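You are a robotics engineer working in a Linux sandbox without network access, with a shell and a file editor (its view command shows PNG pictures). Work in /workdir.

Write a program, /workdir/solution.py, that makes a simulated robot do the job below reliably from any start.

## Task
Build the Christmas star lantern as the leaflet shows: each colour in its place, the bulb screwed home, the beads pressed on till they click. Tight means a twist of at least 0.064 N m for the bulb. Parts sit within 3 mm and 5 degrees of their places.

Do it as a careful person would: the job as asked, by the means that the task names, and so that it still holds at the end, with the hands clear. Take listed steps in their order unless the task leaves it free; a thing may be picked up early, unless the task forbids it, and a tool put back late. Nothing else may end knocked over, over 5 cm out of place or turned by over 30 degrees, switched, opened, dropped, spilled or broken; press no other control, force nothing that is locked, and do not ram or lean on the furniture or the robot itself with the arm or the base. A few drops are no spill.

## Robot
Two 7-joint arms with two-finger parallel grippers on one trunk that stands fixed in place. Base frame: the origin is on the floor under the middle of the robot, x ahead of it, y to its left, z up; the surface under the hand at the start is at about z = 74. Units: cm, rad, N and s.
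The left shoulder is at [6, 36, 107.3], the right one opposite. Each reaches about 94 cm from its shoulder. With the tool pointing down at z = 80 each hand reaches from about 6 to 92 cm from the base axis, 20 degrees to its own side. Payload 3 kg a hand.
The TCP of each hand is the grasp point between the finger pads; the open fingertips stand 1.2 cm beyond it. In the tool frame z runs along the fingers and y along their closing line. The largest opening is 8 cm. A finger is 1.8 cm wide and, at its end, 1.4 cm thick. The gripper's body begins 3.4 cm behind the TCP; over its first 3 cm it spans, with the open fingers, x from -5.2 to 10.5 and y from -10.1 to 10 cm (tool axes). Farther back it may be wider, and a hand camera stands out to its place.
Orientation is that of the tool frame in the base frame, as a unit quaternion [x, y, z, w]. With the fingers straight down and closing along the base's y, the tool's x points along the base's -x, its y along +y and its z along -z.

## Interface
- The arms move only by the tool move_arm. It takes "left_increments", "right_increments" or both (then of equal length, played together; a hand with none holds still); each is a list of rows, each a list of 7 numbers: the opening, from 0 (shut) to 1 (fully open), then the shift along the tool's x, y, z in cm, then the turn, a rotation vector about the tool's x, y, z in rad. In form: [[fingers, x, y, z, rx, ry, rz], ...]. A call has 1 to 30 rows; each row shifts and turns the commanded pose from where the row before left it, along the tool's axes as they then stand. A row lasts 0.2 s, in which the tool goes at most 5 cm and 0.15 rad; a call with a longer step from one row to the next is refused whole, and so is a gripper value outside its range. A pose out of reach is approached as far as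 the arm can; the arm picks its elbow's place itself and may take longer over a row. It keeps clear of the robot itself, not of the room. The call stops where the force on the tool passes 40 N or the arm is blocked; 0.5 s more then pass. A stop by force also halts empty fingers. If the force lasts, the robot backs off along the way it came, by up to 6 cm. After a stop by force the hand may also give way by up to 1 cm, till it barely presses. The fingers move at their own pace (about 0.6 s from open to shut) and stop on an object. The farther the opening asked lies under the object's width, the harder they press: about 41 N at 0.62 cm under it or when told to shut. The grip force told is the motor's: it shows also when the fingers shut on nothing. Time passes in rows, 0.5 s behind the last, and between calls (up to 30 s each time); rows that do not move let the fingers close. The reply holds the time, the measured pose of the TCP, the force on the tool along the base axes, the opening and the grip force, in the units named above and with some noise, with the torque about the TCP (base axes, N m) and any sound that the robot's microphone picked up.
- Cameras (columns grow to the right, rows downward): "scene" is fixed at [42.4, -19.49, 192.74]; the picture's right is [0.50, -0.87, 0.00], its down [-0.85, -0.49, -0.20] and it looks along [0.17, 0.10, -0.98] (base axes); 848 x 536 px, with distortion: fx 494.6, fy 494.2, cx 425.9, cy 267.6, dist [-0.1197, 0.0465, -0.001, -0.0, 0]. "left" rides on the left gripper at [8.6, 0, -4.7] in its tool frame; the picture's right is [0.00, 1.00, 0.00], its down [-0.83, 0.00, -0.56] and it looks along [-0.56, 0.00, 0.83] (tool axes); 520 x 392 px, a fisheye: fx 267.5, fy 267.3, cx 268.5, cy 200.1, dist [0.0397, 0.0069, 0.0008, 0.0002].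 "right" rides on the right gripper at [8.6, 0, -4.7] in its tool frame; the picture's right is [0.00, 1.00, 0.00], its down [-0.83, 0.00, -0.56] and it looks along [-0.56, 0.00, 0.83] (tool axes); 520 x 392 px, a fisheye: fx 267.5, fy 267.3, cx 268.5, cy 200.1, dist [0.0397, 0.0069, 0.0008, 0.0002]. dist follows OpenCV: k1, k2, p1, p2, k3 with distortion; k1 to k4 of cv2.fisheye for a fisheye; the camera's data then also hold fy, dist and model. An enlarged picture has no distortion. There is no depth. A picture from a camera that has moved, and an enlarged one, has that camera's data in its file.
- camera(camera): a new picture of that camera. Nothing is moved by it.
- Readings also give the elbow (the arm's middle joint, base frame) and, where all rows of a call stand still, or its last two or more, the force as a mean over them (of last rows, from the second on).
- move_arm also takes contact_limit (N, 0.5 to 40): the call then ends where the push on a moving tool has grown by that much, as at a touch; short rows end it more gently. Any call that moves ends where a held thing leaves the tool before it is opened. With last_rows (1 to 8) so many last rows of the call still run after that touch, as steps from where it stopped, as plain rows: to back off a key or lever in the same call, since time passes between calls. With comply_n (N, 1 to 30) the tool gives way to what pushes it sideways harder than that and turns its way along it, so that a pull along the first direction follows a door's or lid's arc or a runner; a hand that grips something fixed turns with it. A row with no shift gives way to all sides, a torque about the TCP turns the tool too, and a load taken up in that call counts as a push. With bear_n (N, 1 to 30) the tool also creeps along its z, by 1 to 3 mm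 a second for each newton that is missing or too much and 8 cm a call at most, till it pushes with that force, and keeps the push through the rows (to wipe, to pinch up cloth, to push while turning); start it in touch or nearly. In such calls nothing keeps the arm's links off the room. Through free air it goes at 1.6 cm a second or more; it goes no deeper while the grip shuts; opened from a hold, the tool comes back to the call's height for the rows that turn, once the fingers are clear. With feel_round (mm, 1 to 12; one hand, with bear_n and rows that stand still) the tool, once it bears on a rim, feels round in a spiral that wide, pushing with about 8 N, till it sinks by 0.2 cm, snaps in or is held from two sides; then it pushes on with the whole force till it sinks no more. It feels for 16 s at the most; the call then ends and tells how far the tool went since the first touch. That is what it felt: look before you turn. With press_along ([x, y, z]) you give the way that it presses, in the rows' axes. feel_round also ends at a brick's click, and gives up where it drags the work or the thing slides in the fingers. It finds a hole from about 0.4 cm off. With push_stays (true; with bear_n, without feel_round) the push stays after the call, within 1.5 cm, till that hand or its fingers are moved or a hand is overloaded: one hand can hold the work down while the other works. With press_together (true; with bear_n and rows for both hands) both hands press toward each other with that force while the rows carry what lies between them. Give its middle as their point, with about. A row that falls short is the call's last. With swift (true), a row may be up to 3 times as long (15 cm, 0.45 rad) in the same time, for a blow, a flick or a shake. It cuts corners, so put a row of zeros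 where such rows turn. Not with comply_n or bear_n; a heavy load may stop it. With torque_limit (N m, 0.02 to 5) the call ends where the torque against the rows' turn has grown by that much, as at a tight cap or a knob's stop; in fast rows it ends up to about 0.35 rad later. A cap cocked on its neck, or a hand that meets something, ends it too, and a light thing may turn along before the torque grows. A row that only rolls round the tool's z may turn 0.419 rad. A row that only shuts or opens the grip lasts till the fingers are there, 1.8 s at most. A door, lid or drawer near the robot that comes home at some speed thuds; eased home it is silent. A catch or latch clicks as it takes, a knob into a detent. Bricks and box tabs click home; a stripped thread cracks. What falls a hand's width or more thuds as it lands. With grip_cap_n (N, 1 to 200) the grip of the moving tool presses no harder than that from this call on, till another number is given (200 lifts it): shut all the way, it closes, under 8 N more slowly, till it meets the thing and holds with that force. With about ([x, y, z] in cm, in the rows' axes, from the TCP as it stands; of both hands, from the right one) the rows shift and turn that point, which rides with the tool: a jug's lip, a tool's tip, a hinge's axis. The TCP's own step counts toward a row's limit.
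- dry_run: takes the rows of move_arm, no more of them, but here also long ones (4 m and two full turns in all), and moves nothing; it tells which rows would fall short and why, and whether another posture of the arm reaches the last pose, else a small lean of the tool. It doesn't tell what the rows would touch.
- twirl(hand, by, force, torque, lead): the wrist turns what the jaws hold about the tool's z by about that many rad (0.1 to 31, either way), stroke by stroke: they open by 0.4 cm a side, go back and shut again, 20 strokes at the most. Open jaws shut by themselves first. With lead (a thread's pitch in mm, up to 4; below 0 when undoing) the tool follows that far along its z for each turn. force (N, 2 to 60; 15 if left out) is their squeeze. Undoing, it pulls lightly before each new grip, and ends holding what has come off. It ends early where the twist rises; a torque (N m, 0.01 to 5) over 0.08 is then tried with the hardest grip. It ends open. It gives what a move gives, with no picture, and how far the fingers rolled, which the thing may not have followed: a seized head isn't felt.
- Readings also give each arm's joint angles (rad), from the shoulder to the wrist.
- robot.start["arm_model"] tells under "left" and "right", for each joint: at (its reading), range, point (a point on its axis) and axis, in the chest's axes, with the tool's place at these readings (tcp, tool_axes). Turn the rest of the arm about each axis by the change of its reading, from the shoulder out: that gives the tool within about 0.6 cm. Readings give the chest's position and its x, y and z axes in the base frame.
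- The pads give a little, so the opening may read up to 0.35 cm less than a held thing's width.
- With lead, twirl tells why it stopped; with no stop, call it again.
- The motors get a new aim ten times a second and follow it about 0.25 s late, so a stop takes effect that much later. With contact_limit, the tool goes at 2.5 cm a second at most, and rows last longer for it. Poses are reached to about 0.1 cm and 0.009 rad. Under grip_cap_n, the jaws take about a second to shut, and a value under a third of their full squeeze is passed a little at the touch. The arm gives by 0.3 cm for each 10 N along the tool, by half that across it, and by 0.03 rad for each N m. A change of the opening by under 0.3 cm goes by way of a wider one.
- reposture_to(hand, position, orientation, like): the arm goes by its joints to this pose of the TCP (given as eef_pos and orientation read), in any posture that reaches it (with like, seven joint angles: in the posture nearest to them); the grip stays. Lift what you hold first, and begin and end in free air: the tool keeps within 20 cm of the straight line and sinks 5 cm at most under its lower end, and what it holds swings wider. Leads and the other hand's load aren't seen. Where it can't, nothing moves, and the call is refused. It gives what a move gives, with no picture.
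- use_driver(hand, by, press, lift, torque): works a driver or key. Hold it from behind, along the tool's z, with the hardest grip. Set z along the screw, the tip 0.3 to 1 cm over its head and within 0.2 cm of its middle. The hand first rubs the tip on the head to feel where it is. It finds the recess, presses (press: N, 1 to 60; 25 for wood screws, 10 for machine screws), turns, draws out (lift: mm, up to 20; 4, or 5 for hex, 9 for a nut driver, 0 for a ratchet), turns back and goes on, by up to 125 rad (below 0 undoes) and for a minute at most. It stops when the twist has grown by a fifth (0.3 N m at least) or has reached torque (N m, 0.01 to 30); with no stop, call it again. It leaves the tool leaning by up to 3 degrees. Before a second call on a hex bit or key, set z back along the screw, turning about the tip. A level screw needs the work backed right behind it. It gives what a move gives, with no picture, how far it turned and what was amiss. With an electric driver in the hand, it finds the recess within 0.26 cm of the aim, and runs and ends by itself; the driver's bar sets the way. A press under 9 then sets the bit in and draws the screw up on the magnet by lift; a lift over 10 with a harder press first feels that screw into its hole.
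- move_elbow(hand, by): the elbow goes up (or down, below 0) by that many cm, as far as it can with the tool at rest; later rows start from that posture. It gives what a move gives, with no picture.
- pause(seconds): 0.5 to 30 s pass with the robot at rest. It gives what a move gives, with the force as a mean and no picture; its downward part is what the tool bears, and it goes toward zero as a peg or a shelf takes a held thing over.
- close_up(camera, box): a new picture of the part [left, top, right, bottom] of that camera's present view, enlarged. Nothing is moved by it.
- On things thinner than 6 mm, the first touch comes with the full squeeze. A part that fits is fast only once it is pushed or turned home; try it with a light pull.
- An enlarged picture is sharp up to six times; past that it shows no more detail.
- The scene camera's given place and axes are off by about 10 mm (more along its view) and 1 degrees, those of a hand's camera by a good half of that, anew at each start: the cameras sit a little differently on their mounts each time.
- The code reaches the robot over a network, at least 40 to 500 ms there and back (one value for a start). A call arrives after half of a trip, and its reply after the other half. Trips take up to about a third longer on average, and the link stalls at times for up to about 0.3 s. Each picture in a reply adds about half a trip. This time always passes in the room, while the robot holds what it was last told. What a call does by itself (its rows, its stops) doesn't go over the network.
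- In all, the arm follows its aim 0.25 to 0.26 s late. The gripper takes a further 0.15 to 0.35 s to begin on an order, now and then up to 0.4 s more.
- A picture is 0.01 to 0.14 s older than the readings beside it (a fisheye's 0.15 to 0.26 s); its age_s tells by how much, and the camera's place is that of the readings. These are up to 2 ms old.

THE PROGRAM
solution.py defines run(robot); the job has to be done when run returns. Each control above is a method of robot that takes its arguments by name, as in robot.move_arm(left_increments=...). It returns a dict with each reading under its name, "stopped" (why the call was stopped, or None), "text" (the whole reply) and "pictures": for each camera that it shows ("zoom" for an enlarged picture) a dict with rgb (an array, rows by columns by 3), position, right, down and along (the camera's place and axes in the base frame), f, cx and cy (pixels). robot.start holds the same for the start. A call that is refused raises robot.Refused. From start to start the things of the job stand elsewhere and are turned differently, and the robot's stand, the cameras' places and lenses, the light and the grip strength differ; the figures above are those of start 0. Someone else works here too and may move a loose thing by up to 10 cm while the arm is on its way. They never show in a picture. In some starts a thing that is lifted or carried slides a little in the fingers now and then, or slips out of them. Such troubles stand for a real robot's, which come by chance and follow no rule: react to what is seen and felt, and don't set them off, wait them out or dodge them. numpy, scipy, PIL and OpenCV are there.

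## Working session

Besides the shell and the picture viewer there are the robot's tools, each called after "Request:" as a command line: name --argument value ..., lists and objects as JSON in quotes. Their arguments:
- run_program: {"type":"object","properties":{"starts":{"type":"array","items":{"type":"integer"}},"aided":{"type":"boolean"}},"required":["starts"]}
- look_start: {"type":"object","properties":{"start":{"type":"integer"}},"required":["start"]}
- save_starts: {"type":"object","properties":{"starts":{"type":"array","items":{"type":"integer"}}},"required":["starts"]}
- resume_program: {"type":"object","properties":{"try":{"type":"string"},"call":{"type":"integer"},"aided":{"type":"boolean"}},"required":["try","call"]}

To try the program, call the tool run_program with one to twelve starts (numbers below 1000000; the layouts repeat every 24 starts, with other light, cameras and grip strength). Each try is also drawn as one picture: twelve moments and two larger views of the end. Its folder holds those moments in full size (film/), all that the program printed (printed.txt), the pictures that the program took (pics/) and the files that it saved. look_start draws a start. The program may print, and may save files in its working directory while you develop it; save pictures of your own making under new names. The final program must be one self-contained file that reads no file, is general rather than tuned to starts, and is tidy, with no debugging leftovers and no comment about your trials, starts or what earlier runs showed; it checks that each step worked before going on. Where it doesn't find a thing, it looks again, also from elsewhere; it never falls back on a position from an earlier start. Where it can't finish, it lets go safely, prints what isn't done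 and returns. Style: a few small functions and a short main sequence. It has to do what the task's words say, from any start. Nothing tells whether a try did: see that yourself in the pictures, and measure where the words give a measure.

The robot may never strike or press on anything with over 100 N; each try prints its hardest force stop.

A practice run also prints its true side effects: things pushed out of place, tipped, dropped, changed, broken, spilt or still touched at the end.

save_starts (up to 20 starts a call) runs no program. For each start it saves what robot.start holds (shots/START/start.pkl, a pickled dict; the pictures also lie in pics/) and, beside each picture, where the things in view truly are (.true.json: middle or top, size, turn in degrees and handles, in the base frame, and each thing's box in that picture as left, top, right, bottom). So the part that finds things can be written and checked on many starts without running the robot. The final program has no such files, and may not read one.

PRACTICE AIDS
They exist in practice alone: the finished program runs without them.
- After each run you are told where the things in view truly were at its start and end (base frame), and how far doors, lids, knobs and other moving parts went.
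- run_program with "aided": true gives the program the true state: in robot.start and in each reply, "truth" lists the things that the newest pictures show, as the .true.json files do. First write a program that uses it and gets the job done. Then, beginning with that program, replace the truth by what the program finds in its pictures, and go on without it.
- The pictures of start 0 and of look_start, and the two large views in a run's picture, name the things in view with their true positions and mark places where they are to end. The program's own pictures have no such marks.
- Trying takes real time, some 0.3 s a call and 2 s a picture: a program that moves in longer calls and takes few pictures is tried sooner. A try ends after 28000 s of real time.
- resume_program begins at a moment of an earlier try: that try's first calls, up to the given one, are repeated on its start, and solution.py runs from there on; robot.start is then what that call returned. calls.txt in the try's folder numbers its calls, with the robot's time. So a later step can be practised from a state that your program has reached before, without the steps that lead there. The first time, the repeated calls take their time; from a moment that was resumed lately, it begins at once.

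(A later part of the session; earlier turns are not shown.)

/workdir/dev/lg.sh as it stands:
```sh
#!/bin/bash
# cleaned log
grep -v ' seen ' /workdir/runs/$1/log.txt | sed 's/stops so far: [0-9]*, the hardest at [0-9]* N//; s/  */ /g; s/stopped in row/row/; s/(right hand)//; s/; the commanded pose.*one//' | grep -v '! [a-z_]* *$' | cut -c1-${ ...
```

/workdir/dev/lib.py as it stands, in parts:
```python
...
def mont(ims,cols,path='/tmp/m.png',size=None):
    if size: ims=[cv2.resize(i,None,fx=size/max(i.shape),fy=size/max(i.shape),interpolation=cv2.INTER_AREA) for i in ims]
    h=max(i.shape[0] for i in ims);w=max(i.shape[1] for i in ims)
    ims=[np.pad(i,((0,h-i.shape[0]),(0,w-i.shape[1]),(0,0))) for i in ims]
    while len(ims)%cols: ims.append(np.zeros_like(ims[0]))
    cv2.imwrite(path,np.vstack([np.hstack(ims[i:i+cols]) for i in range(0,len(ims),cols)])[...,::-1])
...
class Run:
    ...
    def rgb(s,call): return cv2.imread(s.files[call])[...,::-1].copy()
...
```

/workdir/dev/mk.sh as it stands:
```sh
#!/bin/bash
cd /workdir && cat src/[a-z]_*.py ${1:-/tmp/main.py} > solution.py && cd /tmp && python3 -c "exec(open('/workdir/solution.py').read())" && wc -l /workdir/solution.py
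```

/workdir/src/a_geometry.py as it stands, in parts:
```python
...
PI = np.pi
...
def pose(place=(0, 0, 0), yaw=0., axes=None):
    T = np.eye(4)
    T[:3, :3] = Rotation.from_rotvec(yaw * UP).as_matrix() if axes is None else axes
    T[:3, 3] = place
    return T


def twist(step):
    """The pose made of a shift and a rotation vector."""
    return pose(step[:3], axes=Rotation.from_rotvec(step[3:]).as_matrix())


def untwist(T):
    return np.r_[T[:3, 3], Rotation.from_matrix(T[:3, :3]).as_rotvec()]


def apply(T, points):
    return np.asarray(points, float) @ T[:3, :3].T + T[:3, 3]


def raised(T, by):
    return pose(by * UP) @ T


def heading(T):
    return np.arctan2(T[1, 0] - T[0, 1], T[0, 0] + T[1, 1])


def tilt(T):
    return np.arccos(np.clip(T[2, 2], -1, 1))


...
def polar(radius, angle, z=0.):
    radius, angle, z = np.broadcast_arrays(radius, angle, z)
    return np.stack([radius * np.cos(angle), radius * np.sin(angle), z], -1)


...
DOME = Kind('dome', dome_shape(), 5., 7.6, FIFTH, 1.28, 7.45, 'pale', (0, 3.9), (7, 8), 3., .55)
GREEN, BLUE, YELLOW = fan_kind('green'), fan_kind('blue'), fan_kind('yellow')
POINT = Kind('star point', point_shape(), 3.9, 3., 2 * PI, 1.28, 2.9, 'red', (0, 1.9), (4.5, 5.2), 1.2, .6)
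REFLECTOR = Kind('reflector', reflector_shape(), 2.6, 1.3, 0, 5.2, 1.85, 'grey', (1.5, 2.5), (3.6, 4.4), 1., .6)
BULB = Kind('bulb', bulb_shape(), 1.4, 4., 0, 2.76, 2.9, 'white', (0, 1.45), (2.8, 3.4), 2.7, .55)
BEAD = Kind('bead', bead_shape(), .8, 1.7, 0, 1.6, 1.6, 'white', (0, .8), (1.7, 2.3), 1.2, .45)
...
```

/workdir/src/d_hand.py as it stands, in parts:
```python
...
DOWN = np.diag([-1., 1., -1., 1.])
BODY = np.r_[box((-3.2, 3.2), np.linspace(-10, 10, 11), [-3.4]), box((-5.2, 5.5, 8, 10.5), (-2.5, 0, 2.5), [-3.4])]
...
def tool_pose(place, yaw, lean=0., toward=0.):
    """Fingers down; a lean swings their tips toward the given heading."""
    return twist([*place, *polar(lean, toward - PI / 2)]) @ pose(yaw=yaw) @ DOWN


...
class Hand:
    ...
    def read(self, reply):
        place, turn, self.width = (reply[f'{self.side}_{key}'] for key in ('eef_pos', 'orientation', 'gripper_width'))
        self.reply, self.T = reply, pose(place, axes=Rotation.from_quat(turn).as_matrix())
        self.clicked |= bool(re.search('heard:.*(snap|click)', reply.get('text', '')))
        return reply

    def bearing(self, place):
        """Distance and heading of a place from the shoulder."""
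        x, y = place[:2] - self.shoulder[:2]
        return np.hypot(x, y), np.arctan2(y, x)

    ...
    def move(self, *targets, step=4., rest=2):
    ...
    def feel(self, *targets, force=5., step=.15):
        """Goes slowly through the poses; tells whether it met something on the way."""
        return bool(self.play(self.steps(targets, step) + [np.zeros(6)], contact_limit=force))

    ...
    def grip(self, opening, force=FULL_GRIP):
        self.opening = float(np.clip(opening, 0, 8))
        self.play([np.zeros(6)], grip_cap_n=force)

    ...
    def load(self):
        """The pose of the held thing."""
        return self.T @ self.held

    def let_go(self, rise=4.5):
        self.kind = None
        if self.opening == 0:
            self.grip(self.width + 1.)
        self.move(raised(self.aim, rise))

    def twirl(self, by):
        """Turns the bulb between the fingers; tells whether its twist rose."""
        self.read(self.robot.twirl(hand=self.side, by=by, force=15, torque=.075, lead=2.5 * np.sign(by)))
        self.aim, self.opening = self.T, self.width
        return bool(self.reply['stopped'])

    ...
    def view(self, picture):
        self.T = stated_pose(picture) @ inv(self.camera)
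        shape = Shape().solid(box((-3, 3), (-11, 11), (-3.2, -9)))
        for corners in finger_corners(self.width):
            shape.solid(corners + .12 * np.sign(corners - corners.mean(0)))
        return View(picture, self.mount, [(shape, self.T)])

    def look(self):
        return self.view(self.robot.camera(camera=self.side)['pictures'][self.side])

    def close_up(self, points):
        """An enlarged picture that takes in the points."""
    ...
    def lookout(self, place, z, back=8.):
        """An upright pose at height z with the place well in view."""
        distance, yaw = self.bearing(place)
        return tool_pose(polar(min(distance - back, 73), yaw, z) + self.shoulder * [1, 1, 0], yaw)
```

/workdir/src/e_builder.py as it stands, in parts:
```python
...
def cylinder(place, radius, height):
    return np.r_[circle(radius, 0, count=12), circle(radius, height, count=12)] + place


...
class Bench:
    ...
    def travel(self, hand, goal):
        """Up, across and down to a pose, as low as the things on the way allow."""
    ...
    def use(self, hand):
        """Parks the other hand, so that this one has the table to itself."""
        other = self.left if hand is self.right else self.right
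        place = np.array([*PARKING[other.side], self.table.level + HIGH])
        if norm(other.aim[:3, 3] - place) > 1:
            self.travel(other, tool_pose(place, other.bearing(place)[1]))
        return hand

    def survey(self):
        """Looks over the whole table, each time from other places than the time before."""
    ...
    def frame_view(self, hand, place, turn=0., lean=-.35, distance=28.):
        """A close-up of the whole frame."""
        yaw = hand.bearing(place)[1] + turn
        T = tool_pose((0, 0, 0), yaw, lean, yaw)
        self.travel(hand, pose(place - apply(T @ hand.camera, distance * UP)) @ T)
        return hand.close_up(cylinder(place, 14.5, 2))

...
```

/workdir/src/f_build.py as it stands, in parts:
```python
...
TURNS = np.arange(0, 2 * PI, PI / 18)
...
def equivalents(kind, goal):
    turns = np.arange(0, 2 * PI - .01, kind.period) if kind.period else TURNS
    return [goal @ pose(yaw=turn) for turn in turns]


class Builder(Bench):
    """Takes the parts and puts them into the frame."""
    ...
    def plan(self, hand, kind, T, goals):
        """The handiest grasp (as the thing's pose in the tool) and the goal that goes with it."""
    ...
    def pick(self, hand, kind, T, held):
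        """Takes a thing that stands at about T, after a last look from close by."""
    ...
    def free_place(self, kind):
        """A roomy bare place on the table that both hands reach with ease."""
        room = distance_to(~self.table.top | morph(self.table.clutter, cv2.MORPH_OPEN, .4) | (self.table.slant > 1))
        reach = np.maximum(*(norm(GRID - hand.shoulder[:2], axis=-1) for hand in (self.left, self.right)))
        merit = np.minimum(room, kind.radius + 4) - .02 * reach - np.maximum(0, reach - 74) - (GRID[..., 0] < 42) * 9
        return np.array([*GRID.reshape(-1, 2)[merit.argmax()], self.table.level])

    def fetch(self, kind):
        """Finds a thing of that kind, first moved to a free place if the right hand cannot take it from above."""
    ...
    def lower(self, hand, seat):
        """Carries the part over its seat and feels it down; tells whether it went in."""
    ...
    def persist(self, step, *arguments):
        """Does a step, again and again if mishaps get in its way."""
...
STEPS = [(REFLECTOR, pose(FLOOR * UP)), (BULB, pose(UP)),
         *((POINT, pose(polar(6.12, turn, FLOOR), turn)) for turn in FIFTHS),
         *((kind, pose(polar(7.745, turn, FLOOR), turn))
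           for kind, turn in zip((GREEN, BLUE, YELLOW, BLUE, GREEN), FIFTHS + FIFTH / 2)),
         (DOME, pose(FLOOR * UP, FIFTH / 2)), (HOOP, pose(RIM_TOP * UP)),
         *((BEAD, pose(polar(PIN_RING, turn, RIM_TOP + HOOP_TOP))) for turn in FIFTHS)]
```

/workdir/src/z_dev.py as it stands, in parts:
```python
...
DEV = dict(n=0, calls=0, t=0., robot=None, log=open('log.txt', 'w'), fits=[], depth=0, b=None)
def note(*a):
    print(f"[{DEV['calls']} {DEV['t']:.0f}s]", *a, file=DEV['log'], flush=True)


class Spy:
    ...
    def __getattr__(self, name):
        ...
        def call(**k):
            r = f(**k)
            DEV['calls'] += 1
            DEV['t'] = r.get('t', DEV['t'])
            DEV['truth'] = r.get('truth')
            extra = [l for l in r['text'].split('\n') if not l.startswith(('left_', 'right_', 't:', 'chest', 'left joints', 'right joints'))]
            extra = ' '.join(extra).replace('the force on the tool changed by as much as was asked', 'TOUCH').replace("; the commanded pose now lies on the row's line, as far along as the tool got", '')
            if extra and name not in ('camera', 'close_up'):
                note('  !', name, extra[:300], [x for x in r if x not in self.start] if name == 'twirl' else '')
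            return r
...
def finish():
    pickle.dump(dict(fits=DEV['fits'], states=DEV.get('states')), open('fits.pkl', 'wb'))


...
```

```bash
cd /workdir; python3 - <<'E'
p='src/z_dev.py'; s=open(p).read()
s=s.replace("'left joints', 'right joints'))]","'left joints', 'right joints', 'stops so far'))]")
s+='''

def snap(b, label, view):
    pic = {k: v for k, v in view.picture.items() if k != 'rgb'}
    DEV['fits'].append(dict(who='snap', label=label, call=view.call, pic=pic, mount=inv(view.stated) @ view.T, tool=view.tool, width=view.width, truth=DEV['truth'],
                            frame=b.frame, built=[(k.name, s) for k, s in b.built]))


def drop(b, kind, place, z=5.3):
    hand, T = b.right, b.fetch(kind)
    held, goal = b.plan(hand, kind, T, [pose(place, heading(T) + t) for t in TURNS[::3]])
    b.pick(hand, kind, T, held)
    b.travel(hand, raised(goal, z) @ inv(hand.held))
    hand.let_go()
    b.travel(hand, hand.lookout(place, b.table.level + 24, 9))
    snap(b, kind.name, hand.look())
    snap(b, kind.name, hand.close_up(cylinder(place, kind.radius + 6, 3)))
    note('DROPPED', kind.name, place.round(1), [(t['centre'], t['tilt']) for t in DEV['truth'] if kind.name.endswith(t['name']) or t['name'].endswith(kind.name)])
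    snap(b, kind.name, b.frame_view(hand, b.frame[:3, 3]))
'''
open(p,'w').write(s)
E
cat > /tmp/main.py <<'E'


def geometry(b):
    for kind, seat in STEPS[12:14]:
        b.persist(b.install, kind, seat)
    hand = b.use(b.right)
    P = np.array([74., -55., b.table.level])
    out = hand.bearing(P)[1]
    for opening, yaw, lean in [(4.5, 0, 0), (2.8, 0, 0), (0.3, 0, 0)] + [(3, 0, l) for l in (.3, .45, .6, .75, .9)] + [(3, PI, l) for l in (.4, .7, .9, 1.1, 1.3)]:
        hand.opening = opening
        T = tool_pose(P, out + yaw, lean, out)
        guess = max(1.3, -apply(pose(axes=T[:3, :3]), BODY)[:, 2].min())
        try:
            hand.move(raised(hand.aim, 6), raised(T, 12), raised(T, guess + 2))
            touched = hand.feel(raised(T, .5), force=3., step=.08)
            note('GEOM', opening, round(yaw, 1), lean, touched, 'height %.2f' % (hand.T[2, 3] - 74), 'model %.2f' % guess, 'tilt %.2f' % tilt(hand.T @ DOWN), hand.reply['right_force'], hand.reply['right_wrist_torque'])
        except Trouble as e:
            note('GEOM', lean, e)


def bulb(b):
    hand, (kind, seat) = b.right, STEPS[1]
    T = b.fetch(kind)
    held, goal = b.plan(hand, kind, T, equivalents(kind, b.frame @ seat))
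    seat = inv(b.frame) @ goal
    b.pick(hand, kind, T, held)
    b.lower(hand, seat)
    start = hand.aim

    def state(label, n=8):
        q = [hand.read(b.robot.pause(seconds=.5))['right_wrist_torque'][2] for _ in range(n)]
        F = hand.reply['right_force']
        hand.look()
        t = {x['name']: x for x in DEV['truth']}
        note('BULB', label, 'hand %.1f' % np.degrees(heading(hand.T @ DOWN)), 'bulb', t['bulb']['yaw'], t['bulb']['centre'][2], 'frame', t['lantern frame']['yaw'], 'tq %.3f sd %.3f' % (np.mean(q), np.std(q)), F)
    state('start')
    for _ in range(3):
        r = hand.twirl(25)
        state('twirl')
        if r:
            break
    hand.move(pose(hand.aim[:3, 3], axes=start[:3, :3]))
    state('open')
    hand.grip(0, 20)
    state('grip')
    for i in range(13):
        hand.move(hand.aim @ pose(yaw=.03), rest=1)
        state('in')
    hand.grip(3.8)
    state('open')
    hand.grip(0, 20)
    state('grip')
    for i in range(14):
        hand.move(hand.aim @ pose(yaw=-.03), rest=1)
        state('out')


def drops1(b):
    F = b.frame
    drop(b, BULB, b.free_place(BULB))
    for i in range(2):
        drop(b, BEAD, b.free_place(BEAD) + [0, 0, 0])
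        b.table.note([b.right.look()])
    b.persist(b.install, *STEPS[2])
    b.persist(b.install, *STEPS[3])
    drop(b, REFLECTOR, apply(F, polar(7, 2.9)))
    drop(b, POINT, apply(F, polar(9, 4.5)))
    drop(b, GREEN, apply(F, polar(7.5, .9)))
    drop(b, BEAD, apply(F, polar(1.5, 1)))


def drops2(b):
    F = b.frame
    drop(b, BULB, apply(F, polar(6, 3.)))
    for step in STEPS[2:4] + STEPS[7:9]:
        b.persist(b.install, *step)
    drop(b, YELLOW, apply(F, polar(10, 4.6)))
    drop(b, DOME, apply(F, polar(5, 1.)))


def drops3(b):
    F = b.frame
    for step in STEPS[2:4] + STEPS[7:9] + STEPS[12:14]:
        b.persist(b.install, *step)
    for r, a in ((7.5, .3), (9.3, 1.), (3, 1.8), (11, 2.2), (12, 5.)):
        drop(b, BEAD, apply(F, polar(r, a)), 9.3 if r < 8 else 5.3)


def run(robot):
    b = Builder(Spy(robot))
    x, y = [t['centre'][:2] for t in robot.start['truth'] if t['name'] == 'lantern frame'][0]
    try:
        b.survey()
        b.persist(b.calibrate)
        {72.0: geometry, 63.7: bulb, 67.6: bulb, 66.3: drops1, 68.6: drops2, 66.4: drops3}[x](b)
    except Exception:
        note(traceback.format_exc())
        print(traceback.format_exc()[-300:])
    finish()
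E
dev/mk.sh
```

```text
1436 /workdir/solution.py
```

Request:
run_program --starts '[100,101,102,103,104,105]' --aided true

```text
start 100: the program ran to its end; ended at 518 s after 375 calls; force stops 0; side effects: parol bulb is still touched; picture: runs/013_start100/film.png
truly, at the start (base frame, cm): lantern frame middle [63.7, -16.4, 76.1], turned -91.0 degrees; star point middle [44.1, -28.1, 75.4], turned -179.0 degrees; fan pane middle [78.7, 32.7, 75.4], turned 177.0 degrees; star point middle [47.2, -36.6, 75.4], turned -88.0 degrees; fan pane middle [60.0, 4.8, 75.4], turned -94.0 degrees; star point middle [48.2, -44.3, 75.4], turned -105.0 degrees; fan pane middle [72.7, 18.2, 75.4], turned 166.0 degrees; star point middle [50.1, -62.7, 75.4], turned -158.0 degrees; fan pane middle [77.0, 5.5, 75.4], turned -82.0 degrees; star point middle [50.2, 3.5, 75.4], turned 176.0 degrees; fan pane middle [83.7, 21.4, 75.4], turned 92.0 degrees; shell dome middle [68.9, -42.3, 77.7], turned -58.0 degrees; reflector middle [58.7, 30.6, 74.7], turned 62.0 degrees; hoop middle [67.0, -44.0, 74.4], turned -83.0 degrees; bulb middle [61.2, 18.5, 76.0], turned -120.0 degrees; bead middle [44.5, -13.2, 74.8], turned -147.0 degrees
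truly, at the end (base frame, cm): lantern frame middle [63.8, -16.8, 76.1], turned -98.0 degrees; star point middle [44.1, -28.1, 75.4], turned -179.0 degrees; fan pane middle [78.7, 32.7, 75.4], turned 177.0 degrees; star point middle [47.2, -36.6, 75.4], turned -88.0 degrees; fan pane middle [60.0, 4.8, 75.4], turned -94.0 degrees; star point middle [48.2, -44.3, 75.4], turned -105.0 degrees; fan pane middle [72.7, 18.2, 75.4], turned 166.0 degrees; star point middle [50.1, -62.7, 75.4], turned -158.0 degrees; fan pane middle [77.0, 5.5, 75.4], turned -82.0 degrees; star point middle [50.2, 3.5, 75.4], turned 176.0 degrees; fan pane middle [83.7, 21.4, 75.4], turned 92.0 degrees; shell dome middle [68.9, -42.3, 77.7], turned -58.0 degrees; reflector middle [58.7, 30.6, 74.7], turned 62.0 degrees; hoop middle [67.0, -44.0, 74.4], turned -83.0 degrees; bulb middle [62.3, -16.6, 77.0], turned -107.0 degrees; bead middle [44.5, -13.2, 74.8], turned -147.0 degrees

start 101: the program ran to its end; ended at 162 s after 82 calls; force stops 0; side effects: none; picture: runs/013_start101/film.png
truly, at the start (base frame, cm): lantern frame middle [66.3, -16.5, 76.1], turned -88.0 degrees; star point middle [46.4, -8.9, 75.4], turned -15.0 degrees; fan pane middle [80.5, 30.4, 75.4], turned 18.0 degrees; star point middle [47.1, -38.5, 75.4], turned -126.0 degrees; fan pane middle [57.2, 6.5, 75.4], turned -90.0 degrees; star point middle [46.8, -51.3, 75.4], turned -93.0 degrees; fan pane middle [66.9, 19.0, 75.4], turned -92.0 degrees; star point middle [42.1, -68.9, 75.4], turned 158.0 degrees; fan pane middle [76.8, 4.9, 75.4], turned -112.0 degrees; star point middle [75.8, 18.6, 75.4], turned 29.0 degrees; fan pane middle [66.3, 34.9, 75.4], turned 34.0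 degrees; shell dome middle [69.6, -47.9, 77.7], turned -46.0 degrees; reflector middle [50.7, 35.6, 74.7], turned 55.0 degrees; hoop middle [67.1, -49.7, 74.4], turned -79.0 degrees; bulb middle [45.0, 16.0, 76.0], turned -68.0 degrees; bead middle [56.6, 17.1, 74.8], turned 118.0 degrees
truly, at the end (base frame, cm): lantern frame middle [66.3, -16.5, 76.1], turned -88.0 degrees; star point middle [46.4, -8.9, 75.4], turned -15.0 degrees; fan pane middle [80.5, 30.4, 75.4], turned 18.0 degrees; star point middle [47.1, -38.5, 75.4], turned -126.0 degrees; fan pane middle [57.2, 6.5, 75.4], turned -90.0 degrees; star point middle [46.8, -51.3, 75.4], turned -93.0 degrees; fan pane middle [66.9, 19.0, 75.4], turned -92.0 degrees; star point middle [42.1, -68.9, 75.4], turned 158.0 degrees; fan pane middle [76.8, 4.9, 75.4], turned -112.0 degrees; star point middle [75.8, 18.6, 75.4], turned 29.0 degrees; fan pane middle [66.3, 34.9, 75.4], turned 34.0 degrees; shell dome middle [69.6, -47.9, 77.7], turned -46.0 degrees; reflector middle [50.7, 35.6, 74.7], turned 55.0 degrees; hoop middle [67.1, -49.7, 74.4], turned -79.0 degrees; bulb middle [51.8, -3.4, 76.0], turned -68.0 degrees; bead middle [56.6, 17.1, 74.8], turned 118.0 degrees
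    ~~~~^^^^^^^^^^^^^^^^^^^^^^^^^^^^^^^^^^^^^^^^^
  File "solution.py", line 1330, in drop
    b.pick(hand, kind, T, held)
    ~~~~~~^^^^^^^^^^^^^^^^^^^^^
  File "solution.py", line 971, in pick
    raise Trouble(f'the {kind.name} is no longer there')
<run_path>.Trouble: the bead is no longer there

start 102: the program ran to its end; ended at 333 s after 155 calls; force stops 0; side effects: none; picture: runs/013_start102/film.png
truly, at the start (base frame, cm): lantern frame middle [68.6, -19.7, 76.1], turned -96.0 degrees; star point middle [47.2, -33.7, 75.4], turned -95.0 degrees; fan pane middle [73.8, 21.6, 75.4], turned 101.0 degrees; star point middle [48.6, -45.2, 75.4], turned -83.0 degrees; fan pane middle [56.6, 2.0, 75.4], turned -110.0 degrees; star point middle [48.8, -54.4, 75.4], turned -89.0 degrees; fan pane middle [65.7, 3.0, 75.4], turned -87.0 degrees; star point middle [46.6, -62.5, 75.4], turned -84.0 degrees; fan pane middle [73.3, 4.2, 75.4], turned -82.0 degrees; star point middle [46.5, 1.5, 75.4], turned 77.0 degrees; fan pane middle [63.2, 20.2, 75.4], turned 102.0 degrees; shell dome middle [65.1, -52.2, 77.7], turned -49.0 degrees; reflector middle [47.3, 32.9, 74.7], turned -39.0 degrees; hoop middle [67.5, -50.7, 74.4], turned -77.0 degrees; bulb middle [54.7, 16.1, 76.0], turned -94.0 degrees; bead middle [80.2, 15.2, 74.8], turned -42.0 degrees
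truly, at the end (base frame, cm): lantern frame middle [68.6, -19.7, 76.1], turned -96.0 degrees; star point middle [70.0, -12.9, 76.0], turned -23.0 degrees; fan pane middle [73.8, 21.6, 75.4], turned 101.0 degrees; star point middle [48.6, -45.2, 75.4], turned -83.0 degrees; fan pane middle [65.3, -11.7, 76.0], turned 13.0 degrees; star point middle [48.8, -54.4, 75.4], turned -89.0 degrees; fan pane middle [65.1, -28.8, 77.6], turned -121.0 degrees; star point middle [46.6, -62.5, 75.4], turned -84.0 degrees; fan pane middle [73.3, 4.2, 75.4], turned -82.0 degrees; star point middle [74.3, -20.3, 76.0], turned -96.0 degrees; fan pane middle [73.9, -15.5, 76.0], turned -59.0 degrees; shell dome middle [68.9, -16.7, 79.8], turned -6.0 degrees; reflector middle [47.3, 32.9, 74.7], turned -39.0 degrees; hoop middle [67.5, -50.7, 74.4], turned -77.0 degrees; bulb middle [59.8, -19.7, 76.0], turned 90.0 degrees; bead middle [80.2, 15.2, 74.8], turned -42.0 degrees

start 103: the program ran to its end; ended at 785 s after 318 calls; force stops 0; side effects: parol dome is still touched; picture: runs/013_start103/film.png
truly, at the start (base frame, cm): lantern frame middle [66.4, -15.8, 76.1], turned -89.0 degrees; star point middle [46.5, -33.4, 75.4], turned -173.0 degrees; fan pane middle [61.2, 16.8, 75.4], turned 167.0 degrees; star point middle [47.4, -41.6, 75.4], turned -101.0 degrees; fan pane middle [45.0, 12.8, 75.4], turned -49.0 degrees; star point middle [48.5, -51.6, 75.4], turned -93.0 degrees; fan pane middle [68.6, 5.0, 75.4], turned -8.0 degrees; star point middle [46.8, -62.3, 75.4], turned 101.0 degrees; fan pane middle [80.3, 4.1, 75.4], turned 97.0 degrees; star point middle [45.6, 1.1, 75.4], turned -2.0 degrees; fan pane middle [76.7,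 21.4, 75.4], turned 108.0 degrees; shell dome middle [65.7, -42.6, 77.7], turned -36.0 degrees; reflector middle [58.0, 36.1, 74.7], turned 2.0 degrees; hoop middle [66.1, -44.4, 74.4], turned -90.0 degrees; bulb middle [55.8, 24.4, 76.0], turned -161.0 degrees; bead middle [63.9, 30.6, 74.8], turned -83.0 degrees
truly, at the end (base frame, cm): lantern frame middle [66.2, -15.2, 76.1], turned -88.0 degrees; star point middle [62.4, -16.0, 76.4], turned -2.0 degrees; fan pane middle [61.2, 16.8, 75.4], turned 167.0 degrees; star point middle [71.9, -15.0, 76.0], turned -88.0 degrees; fan pane middle [45.0, 12.8, 75.4], turned -49.0 degrees; star point middle [48.5, -51.6, 75.4], turned -93.0 degrees; fan pane middle [68.6, 5.0, 75.4], turned -8.0 degrees; star point middle [46.8, -62.3, 75.4], turned 101.0 degrees; fan pane middle [61.9, -7.9, 76.0], turned 20.0 degrees; star point middle [66.6, -8.4, 76.0], turned -16.0 degrees; fan pane middle [71.0, -10.3, 76.0], turned -52.0 degrees; shell dome middle [64.6, -15.8, 80.5], turned -16.0 degrees; reflector middle [58.0, 36.1, 74.7], turned 2.0 degrees; hoop middle [66.1, -44.4, 74.4], turned -90.0 degrees; bulb middle [55.8, 24.4, 76.0], turned -161.0 degrees; bead middle [63.9, 30.6, 74.8], turned -83.0 degrees
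Mishap: the right arm did not get there: stopped in row 22 (right hand): the held thing left the tool; the commanded pose is now the measured one.
Mishap: the dome does not go in.
Mishap: the dome does not go in.
Mishap: the dome does not go in.
Mishap: the dome does not go in.
Mishap: the dome does not go in.
~~~~~~~~~~~~~~~~~~~~~~~~~~~~~~~~~~~~~~~~~~~~~~~~~~~~~~~~~~~~~~~~~~~~~~^^^
  File "solution.py", line 1421, in drops3
    b.persist(b.install, *step)
    ~~~~~~~~~^^^^^^^^^^^^^^^^^^
  File "solution.py", line 1135, in persist
    raise Trouble('too many mishaps')
<run_path>.Trouble: too many mishaps

start 104: the program ran to its end; ended at 284 s after 108 calls; force stops 0; side effects: none; picture: runs/013_start104/film.png
truly, at the start (base frame, cm): lantern frame middle [72.0, -24.5, 76.1], turned -90.0 degrees; star point middle [52.7, -32.5, 75.4], turned 172.0 degrees; fan pane middle [83.6, 21.5, 75.4], turned 46.0 degrees; star point middle [51.7, -49.8, 75.4], turned 10.0 degrees; fan pane middle [63.6, -2.4, 75.4], turned -92.0 degrees; star point middle [51.1, -61.5, 75.4], turned 143.0 degrees; fan pane middle [70.7, -1.7, 75.4], turned -91.0 degrees; star point middle [61.2, -76.5, 75.4], turned 152.0 degrees; fan pane middle [84.3, 1.1, 75.4], turned 3.0 degrees; star point middle [52.7, 0.3, 75.4], turned -128.0 degrees; fan pane middle [71.6, 12.2, 75.4], turned -93.0 degrees; shell dome middle [71.7, -49.6, 77.7], turned -91.0 degrees; reflector middle [57.6, 25.5, 74.7], turned -85.0 degrees; hoop middle [71.3, -53.4, 74.4], turned -77.0 degrees; bulb middle [64.4, 7.8, 76.0], turned -16.0 degrees; bead middle [52.9, -15.8, 74.8], turned 171.0 degrees
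truly, at the end (base frame, cm): lantern frame middle [72.0, -24.5, 76.1], turned -90.0 degrees; star point middle [52.7, -32.5, 75.4], turned 172.0 degrees; fan pane middle [83.6, 21.5, 75.4], turned 46.0 degrees; star point middle [51.7, -49.8, 75.4], turned 10.0 degrees; fan pane middle [63.6, -2.4, 75.4], turned -92.0 degrees; star point middle [51.1, -61.5, 75.4], turned 143.0 degrees; fan pane middle [70.7, -1.7, 75.4], turned -91.0 degrees; star point middle [61.2, -76.5, 75.4], turned 152.0 degrees; fan pane middle [84.3, 1.1, 75.4], turned 3.0 degrees; star point middle [52.7, 0.3, 75.4], turned -128.0 degrees; fan pane middle [71.6, 12.2, 75.4], turned -93.0 degrees; shell dome middle [70.3, -25.0, 78.3], turned -18.0 degrees; reflector middle [57.6, 25.5, 74.7], turned -85.0 degrees; hoop middle [70.4, -24.6, 76.7], turned -90.0 degrees; bulb middle [64.4, 7.8, 76.0], turned -16.0 degrees; bead middle [52.9, -15.8, 74.8], turned 171.0 degrees

start 105: the program ran to its end; ended at 564 s after 400 calls; force stops 0; side effects: parol bulb is still touched; picture: runs/013_start105/film.png
truly, at the start (base frame, cm): lantern frame middle [67.6, -11.0, 76.1], turned -92.0 degrees; star point middle [54.6, -28.6, 75.4], turned -96.0 degrees; fan pane middle [76.3, 24.7, 75.4], turned 178.0 degrees; star point middle [54.6, -36.5, 75.4], turned -90.0 degrees; fan pane middle [61.8, 12.8, 75.4], turned -92.0 degrees; star point middle [53.0, -45.9, 75.4], turned -75.0 degrees; fan pane middle [70.3, 13.7, 75.4], turned -86.0 degrees; star point middle [53.8, -61.5, 75.4], turned 129.0 degrees; fan pane middle [84.6, 8.2, 75.4], turned 26.0 degrees; star point middle [51.8, 15.3, 75.4], turned 45.0 degrees; fan pane middle [79.5, 36.6,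 75.4], turned -176.0 degrees; shell dome middle [71.5, -45.4, 77.7], turned -65.0 degrees; reflector middle [66.2, 35.2, 74.7], turned -98.0 degrees; hoop middle [73.2, -41.1, 74.4], turned -79.0 degrees; bulb middle [65.3, 26.4, 76.0], turned 34.0 degrees; bead middle [72.4, 4.8, 74.8], turned 87.0 degrees
truly, at the end (base frame, cm): lantern frame middle [67.4, -11.4, 76.1], turned -103.0 degrees; star point middle [54.6, -28.6, 75.4], turned -96.0 degrees; fan pane middle [76.3, 24.7, 75.4], turned 178.0 degrees; star point middle [54.6, -36.5, 75.4], turned -90.0 degrees; fan pane middle [61.8, 12.8, 75.4], turned -92.0 degrees; star point middle [53.0, -45.9, 75.4], turned -75.0 degrees; fan pane middle [70.3, 13.7, 75.4], turned -86.0 degrees; star point middle [53.8, -61.5, 75.4], turned 129.0 degrees; fan pane middle [84.6, 8.2, 75.4], turned 26.0 degrees; star point middle [51.8, 15.3, 75.4], turned 45.0 degrees; fan pane middle [79.5, 36.6, 75.4], turned -176.0 degrees; shell dome middle [71.5, -45.4, 77.7], turned -65.0 degrees; reflector middle [66.2, 35.2, 74.7], turned -98.0 degrees; hoop middle [73.2, -41.1, 74.4], turned -79.0 degrees; bulb middle [65.9, -11.1, 77.0], turned -5.0 degrees; bead middle [72.4, 4.8, 74.8], turned 87.0 degrees
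```

```bash
cd /workdir; dev/lg.sh 013_start104 | grep GEOM | sed 's/.*GEOM//'; for s in 100 105; do echo; dev/lg.sh 013_start$s | grep 'BULB\|twirl\|heard' | sed 's/.*\] //; s/BULB //' | cut -c1-85; done; for s in 101 102 103; do dev/lg.sh 013_start$s | grep -A1 'DROPPED\|left the tool\|heard' | grep -v 'move r'; done
```

```text
 4.5 0 0 True height 1.22 model 1.30 tilt 0.00 [0.5, 0.7, 0.2] [0.0, -0.01, 0.0]
 2.8 0 0 True height 1.23 model 1.30 tilt 0.00 [1.0, -0.5, 0.7] [0.02, 0.01, 0.0]
 0.3 0 0 True height 1.22 model 1.30 tilt 0.00 [0.5, 0.1, 0.1] [0.05, 0.04, -0.01]
 3 0 0.3 True height 1.44 model 1.30 tilt 0.29 [0.8, 0.4, -1.2] [0.01, -0.02, -0.01]
 3 0 0.45 True height 1.49 model 1.51 tilt 0.45 [0.1, -0.1, 1.0] [0.0, -0.01, -0.01]
 3 0 0.6 True height 1.52 model 3.12 tilt 0.60 [-0.2, -0.8, -0.2] [-0.02, 0.01, -0.03]
 3 0 0.75 True height 2.88 model 4.67 tilt 0.75 [-0.1, -0.2, 0.9] [0.07, 0.14, 0.02]
 3 0 0.9 True height 4.16 model 6.11 tilt 0.87 [0.6, 0.1, -0.2] [-0.03, -0.02, 0.01]
 3 3.1 0.4 True height 1.48 model 1.30 tilt 0.40 [-0.1, -0.8, 0.2] [0.0, 0.01, -0.02]
 3 3.1 0.7 True height 1.53 model 1.30 tilt 0.70 [0.0, 0.4, 0.0] [0.02, 0.01, -0.02]
 3 3.1 0.9 True height 1.45 model 1.96 tilt 0.90 [-0.2, 0.4, 0.3] [0.02, -0.04, 0.0]
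 1.1 the right arm did not get there: out of reach
 1.3 the right arm did not get there: out of reach

start hand 38.4 bulb -122.0 77.9 frame -91.0 tq 0.011 sd 0.019 [0.8, 0.6, 0.1]
! twirl fingers rolled: 18.326 strokes: 7 ['left_mean force', 'right_mean force', 'fi
twirl hand -112.0 bulb -97.0 77.0 frame -92.0 tq -0.011 sd 0.011 [0.1, 0.6, 0.0]
! twirl fingers rolled: 0.209 strokes: 2 stopped: the twist at the wrist rose to the 
twirl hand 55.3 bulb -111.0 77.0 frame -92.0 tq -0.011 sd 0.023 [0.0, 0.2, 0.7]
open hand 38.6 bulb -111.0 77.0 frame -92.0 tq 0.000 sd 0.025 [0.0, 0.5, -0.7]
grip hand 38.6 bulb -111.0 77.0 frame -92.0 tq 0.001 sd 0.020 [0.2, -0.3, -0.5]
in hand 36.9 bulb -112.0 77.0 frame -92.0 tq 0.043 sd 0.025 [0.6, -0.1, 0.3]
in hand 35.2 bulb -114.0 77.0 frame -92.0 tq 0.043 sd 0.016 [-0.7, -0.1, 1.3]
in hand 33.5 bulb -115.0 77.0 frame -92.0 tq 0.038 sd 0.014 [0.5, -1.1, -0.1]
in hand 31.5 bulb -117.0 77.0 frame -92.0 tq 0.048 sd 0.019 [-0.3, 0.0, -0.2]
in hand 30.1 bulb -119.0 77.0 frame -92.0 tq 0.051 sd 0.015 [0.4, 0.3, -0.7]
in hand 28.2 bulb -120.0 77.0 frame -92.0 tq 0.062 sd 0.016 [0.3, 1.1, -0.2]
in hand 26.4 bulb -122.0 77.0 frame -92.0 tq -0.005 sd 0.019 [0.5, 0.3, -2.7]
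in hand 24.9 bulb -123.0 77.0 frame -93.0 tq -0.020 sd 0.024 [0.0, 1.2, -0.5]
in hand 23.2 bulb -124.0 77.0 frame -94.0 tq 0.030 sd 0.029 [-1.0, -0.2, 0.0]
in hand 21.5 bulb -126.0 77.0 frame -95.0 tq 0.009 sd 0.014 [0.4, 0.9, 0.0]
in hand 19.5 bulb -127.0 77.0 frame -96.0 tq 0.068 sd 0.060 [-0.7, 0.1, -0.3]
in hand 17.9 bulb -128.0 77.0 frame -97.0 tq 0.040 sd 0.022 [-0.6, -0.6, -0.8]
in hand 16.3 bulb -129.0 77.0 frame -98.0 tq 0.034 sd 0.013 [0.3, -0.3, -0.9]
open hand 16.2 bulb -129.0 77.0 frame -98.0 tq -0.007 sd 0.023 [-0.5, -0.9, -0.1]
grip hand 16.2 bulb -129.0 77.0 frame -98.0 tq 0.019 sd 0.022 [-1.1, 0.5, 0.0]
out hand 17.8 bulb -128.0 77.0 frame -98.0 tq -0.004 sd 0.017 [0.8, -0.8, 0.9]
out hand 19.5 bulb -126.0 77.0 frame -98.0 tq -0.009 sd 0.015 [-0.6, -0.5, 0.4]
out hand 21.2 bulb -125.0 77.0 frame -98.0 tq -0.036 sd 0.039 [-0.2, -0.2, -0.4]
out hand 22.7 bulb -124.0 77.0 frame -98.0 tq -0.033 sd 0.010 [-0.1, 0.2, 0.5]
out hand 24.7 bulb -122.0 77.0 frame -98.0 tq -0.020 sd 0.020 [0.3, -0.6, 0.2]
out hand 26.3 bulb -120.0 77.0 frame -98.0 tq -0.028 sd 0.016 [-0.5, 0.6, 0.4]
out hand 28.1 bulb -119.0 77.0 frame -98.0 tq -0.025 sd 0.017 [0.2, 0.1, 0.6]
out hand 29.8 bulb -117.0 77.0 frame -98.0 tq -0.031 sd 0.046 [-0.2, 0.1, 0.0]
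out hand 31.5 bulb -115.0 77.0 frame -98.0 tq -0.018 sd 0.026 [0.4, 0.3, -0.4]
out hand 33.2 bulb -114.0 77.0 frame -98.0 tq -0.021 sd 0.025 [-0.7, 0.5, -0.2]
out hand 34.7 bulb -112.0 77.0 frame -98.0 tq -0.013 sd 0.018 [0.0, 0.3, 0.1]
out hand 36.7 bulb -110.0 77.0 frame -98.0 tq -0.014 sd 0.034 [1.0, 0.2, 0.9]
out hand 38.2 bulb -109.0 77.0 frame -98.0 tq -0.003 sd 0.016 [0.6, -0.4, -0.4]
out hand 39.9 bulb -107.0 77.0 frame -98.0 tq 0.013 sd 0.019 [-0.4, -0.5, 0.3]

start hand 37.5 bulb -18.0 77.9 frame -92.0 tq -0.014 sd 0.021 [0.0, -0.1, -0.4]
! twirl fingers rolled: 18.151 strokes: 7 ['left_mean force', 'right_mean force', 'fi
twirl hand -103.4 bulb 21.0 77.1 frame -92.0 tq 0.000 sd 0.017 [-0.6, 0.0, -0.3]
! twirl fingers rolled: 0.384 strokes: 2 stopped: the twist at the wrist rose to the 
twirl hand 48.3 bulb -8.0 77.0 frame -92.0 tq 0.000 sd 0.024 [0.1, 0.2, -0.1]
open hand 37.3 bulb -8.0 77.0 frame -92.0 tq -0.004 sd 0.012 [0.2, -0.7, -0.7]
grip hand 37.3 bulb -8.0 77.0 frame -92.0 tq 0.010 sd 0.022 [-0.3, -0.9, 0.1]
in hand 35.6 bulb -10.0 77.0 frame -92.0 tq 0.040 sd 0.021 [0.1, -0.2, -0.1]
in hand 33.7 bulb -11.0 77.0 frame -92.0 tq 0.074 sd 0.021 [0.0, -0.3, 0.4]
in hand 32.1 bulb -13.0 77.0 frame -93.0 tq 0.066 sd 0.016 [0.6, 0.5, -0.4]
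in hand 30.4 bulb -14.0 77.0 frame -93.0 tq 0.070 sd 0.016 [-0.9, -0.2, 0.0]
in hand 28.8 bulb -16.0 77.0 frame -93.0 tq 0.065 sd 0.022 [0.4, -0.5, 0.3]
in hand 26.7 bulb -18.0 77.0 frame -93.0 tq -0.005 sd 0.021 [-0.3, -0.1, -0.6]
in hand 25.4 bulb -19.0 77.0 frame -93.0 tq 0.092 sd 0.023 [-1.4, 1.2, 0.2]
in hand 23.4 bulb -20.0 77.0 frame -94.0 tq -0.005 sd 0.015 [0.0, 0.4, -0.5]
in hand 21.6 bulb -22.0 77.0 frame -96.0 tq 0.005 sd 0.021 [0.1, 0.0, -2.5]
in hand 20.1 bulb -23.0 77.0 frame -97.0 tq 0.009 sd 0.020 [-0.1, 0.4, -2.8]
in hand 18.5 bulb -25.0 77.0 frame -99.0 tq 0.061 sd 0.020 [0.8, -0.3, 0.1]
in hand 16.6 bulb -27.0 77.0 frame -101.0 tq 0.015 sd 0.011 [0.4, -0.1, -3.0]
in hand 15.1 bulb -28.0 77.0 frame -102.0 tq 0.010 sd 0.017 [0.1, -0.7, -2.4]
open hand 14.6 bulb -29.0 77.0 frame -103.0 tq 0.006 sd 0.027 [0.3, 0.2, -0.2]
grip hand 14.6 bulb -29.0 77.0 frame -103.0 tq -0.004 sd 0.025 [0.6, -0.5, 0.2]
out hand 16.5 bulb -26.0 77.0 frame -103.0 tq -0.062 sd 0.012 [1.4, -0.5, 1.1]
out hand 17.9 bulb -25.0 77.0 frame -103.0 tq -0.046 sd 0.026 [-1.6, -1.5, 2.9]
out hand 20.0 bulb -23.0 77.0 frame -103.0 tq -0.011 sd 0.021 [-1.3, 0.1, 1.9]
out hand 21.8 bulb -22.0 77.0 frame -103.0 tq -0.026 sd 0.019 [-1.4, 0.8, 2.9]
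out hand 23.2 bulb -20.0 77.0 frame -103.0 tq -0.060 sd 0.019 [-0.6, 0.7, 2.2]
out hand 25.0 bulb -19.0 77.0 frame -103.0 tq -0.007 sd 0.023 [-1.3, -0.1, 2.5]
out hand 26.6 bulb -17.0 77.0 frame -103.0 tq -0.056 sd 0.024 [-1.4, -1.2, 3.2]
out hand 28.3 bulb -15.0 77.0 frame -103.0 tq -0.048 sd 0.017 [-0.1, -0.6, 0.5]
out hand 30.1 bulb -14.0 77.0 frame -103.0 tq -0.028 sd 0.025 [0.9, 0.3, -1.1]
out hand 32.1 bulb -12.0 77.0 frame -103.0 tq -0.003 sd 0.011 [-1.1, -0.2, 2.6]
out hand 33.5 bulb -11.0 77.0 frame -103.0 tq -0.043 sd 0.026 [-0.6, -0.2, 2.3]
out hand 35.1 bulb -9.0 77.0 frame -103.0 tq -0.051 sd 0.017 [2.1, -1.4, 3.4]
out hand 37.0 bulb -7.0 77.0 frame -103.0 tq -0.044 sd 0.026 [1.8, -0.8, 3.2]
out hand 38.8 bulb -5.0 77.0 frame -103.0 tq -0.025 sd 0.017 [0.2, -2.0, 4.2]
[48 109s] DROPPED bulb [52. -3.2 74. ] [([51.8, -3.4, 76.0], 0)]
--
[70 141s] DROPPED bead [45.2 -1. 74. ] [([56.6, 17.1, 74.8], 0)]
[37 96s] DROPPED bulb [ 61.2 -18. 74. ] [([59.8, -19.7, 76.0], 92)]
--
[137 302s] DROPPED yellow fan pane [ 64.9 -29.3 74. ] [([73.8, 21.6, 75.4], 0), ([65.4, -11.7, 76.0], 0), ([65.1, -28.8, 77.6], 13), ([73.3, 4.2, 75.4], 0), ([7
--
[153 330s] DROPPED dome [ 70.2 -15.6 74. ] [([68.9, -16.7, 79.8], 27)]
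[48 136s] ! move_arm row 22 : the held thing left the tool 
[48 136s] TROUBLE the right arm did not get there: row 22 : the held thing left the tool
[49 137s] grip r (1.0,) w 1.0 0.1 F [0.3, 0.1, 0.7]
```

```bash
cd /workdir; cat > /tmp/a.py <<'E'
exec(open('/workdir/dev/lib.py').read())
ims=[]
r=Run('013_start102')
sn=[f for f in r.fits if f['who']=='snap']
ims+=[r.rgb(f['call']) for i,f in enumerate(sn) if i%3]
r=Run('013_start101')
sn=[f for f in r.fits if f['who']=='snap']
ims+=[r.rgb(sn[4]['call'])]
r=Run('013_start103')
f=[f for f in r.fits if f['who']=='check_frame' and f['call']>48][0]
ims+=[r.rgb(f['call'])]
print([i.shape for i in ims])
mont(ims,4,size=400)
E
python3 /tmp/a.py
```

```text
[(520, 520, 3), (520, 520, 3), (520, 520, 3), (520, 520, 3), (520, 520, 3), (520, 520, 3), (520, 520, 3), (520, 520, 3)]
```

View /tmp/m.png

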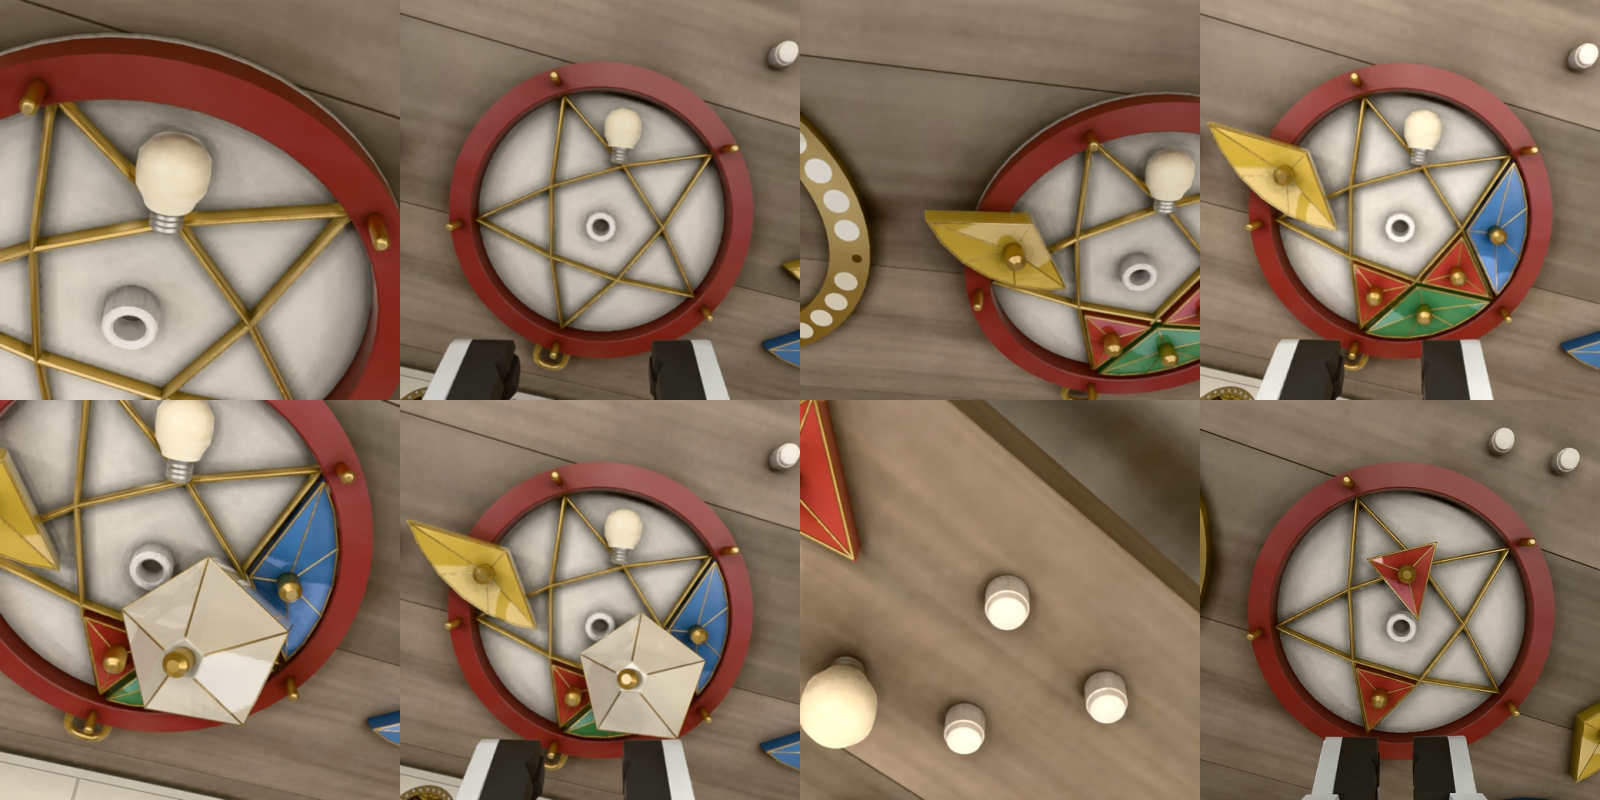

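```bash
cd /workdir; cat > /tmp/a.py <<'E'
exec(open('/workdir/dev/lib.py').read())
st=pickle.load(open('/workdir/shots/0/start.pkl','rb')); m=st['arm_model']['right']
print({k:(v if k!='joints' else '') for k,v in m.items()} if isinstance(m,dict) else m)
J=m['joints']
for j in J: print(j)
at=np.array([j['at'] for j in J]); lo,hi=np.array([j['range'] for j in J]).T
T0=pose(np.array(m['tcp'])+[0,0,107.32],axes=np.array(m['tool_axes']).T)
def fk(q):
    T=np.eye(4)
    for j,a in zip(J,q-at):
        P=pose(np.array(j['point'])+[0,0,107.32]); T=T@P@twist(np.r_[0,0,0,np.array(j['axis'])*a])@inv(P)
    return T@T0
def ik(T,q):
    r=least_squares(lambda x:np.r_[untwist(inv(T)@fk(x))*[1,1,1,30,30,30],.15*(x-q)],np.clip(q,lo+.06,hi-.06),bounds=(lo+.05,hi-.05))
    return r.x,norm(r.fun[:6])
for d in (46,52,58,64,70):
    row=[]
    for dy in np.arange(-1.5,3.2,.5):
        P=np.array([6+d*np.cos(.2),-36+d*np.sin(.2),76.]); y=.2+dy
        q,e=ik(tool_pose(P,.2),at); q,e=ik(tool_pose(P,y),np.r_[q[:6],q[6]-dy]); es=[e]
        for path in((.3,.6),(-.3,-.6,-.97)):
            x=q
            for l in path: x,e=ik(tool_pose(P,y,l,y),x)
            es.append(e); es.append(abs(x-q)[[0,2]].max())
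        row.append('%s%s%s(%.1f)'%(*['.' if e<.1 else 'X' for e in (es[0],es[1],es[3])],max(es[2],es[4])))
    print(d,' '.join(row))
E
python3 /tmp/a.py
```

```text
{'at': [0.28187, -0.00332, 0.10647, 2.23385, 0.00035, 0.91106, 0.38851], 'range': [[-2.86234, 2.86234], [-1.72788, 1.72788], [-2.86234, 2.86234], [0.10472, 3.03687], [-2.86234, 2.86234], [-0.57596, 3.12414], [-3.64774, 2.07694]], 'point': [[6.0, -36.0, 0.0], [6.0, -36.0, 0.0], [5.9, -36.03, 31.6], [13.54, -32.9, 31.63], [46.3, -19.51, 14.61], [46.3, -19.51, 14.61], [54.45, -16.18, 3.91]], 'axis': [[0.0, 0.0, 1.0], [-0.2782, 0.9605, 0.0], [-0.0031, -0.0009, 1.0], [-0.3787, 0.9255, -0.0003], [0.7314, 0.299, -0.6129], [-0.3785, 0.9256, -0.0001], [0.0, -0.0001, -1.0]], 'slides': [False, False, False, False, False, False, False], 'tcp': [54.45, -16.18, -6.09], 'tool_axes': [[-1.0, 0.0004, 0.0], [0.0004, 1.0, -0.0001], [0.0, -0.0001, -1.0]]}Traceback (most recent call last):
  File "/tmp/a.py", line 4, in <module>
    J=m['joints']
      ~^^^^^^^^^^
KeyError: 'joints'
```

```bash
cd /workdir; sed -i "s/^print({k.*//; s/^J=m\['joints'\]/J=[dict(at=a,range=r,point=p,axis=x) for a,r,p,x in zip(m['at'],m['range'],m['point'],m['axis'])]/; s/^for j in J: print(j)//" /tmp/a.py; python3 /tmp/a.py
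```

```text
46 ...(1.2) ...(1.3) .X.(1.0) ...(1.0) .X.(0.8) ...(1.1) ...(1.0) ...(1.6) ...(1.5) ..X(0.3)
52 ...(1.0) ...(1.1) ...(0.8) .X.(0.1) ...(0.5) ...(1.0) ...(0.8) ...(1.4) ...(1.3) ..X(1.3)
58 ...(0.8) ...(0.9) ...(0.8) ...(0.1) ...(0.6) ...(0.8) ...(0.7) ...(1.2) ...(1.2) ..X(1.0)
64 ...(0.6) ...(0.7) ..X(0.7) ..X(0.1) ..X(0.5) ...(0.7) ...(0.6) ...(1.0) ...(1.1) ..X(0.8)
70 ...(0.5) ..X(0.6) ..X(0.6) ..X(0.1) ..X(0.5) ..X(0.7) ...(0.5) ...(0.8) .X.(1.0) .XX(0.6)
```

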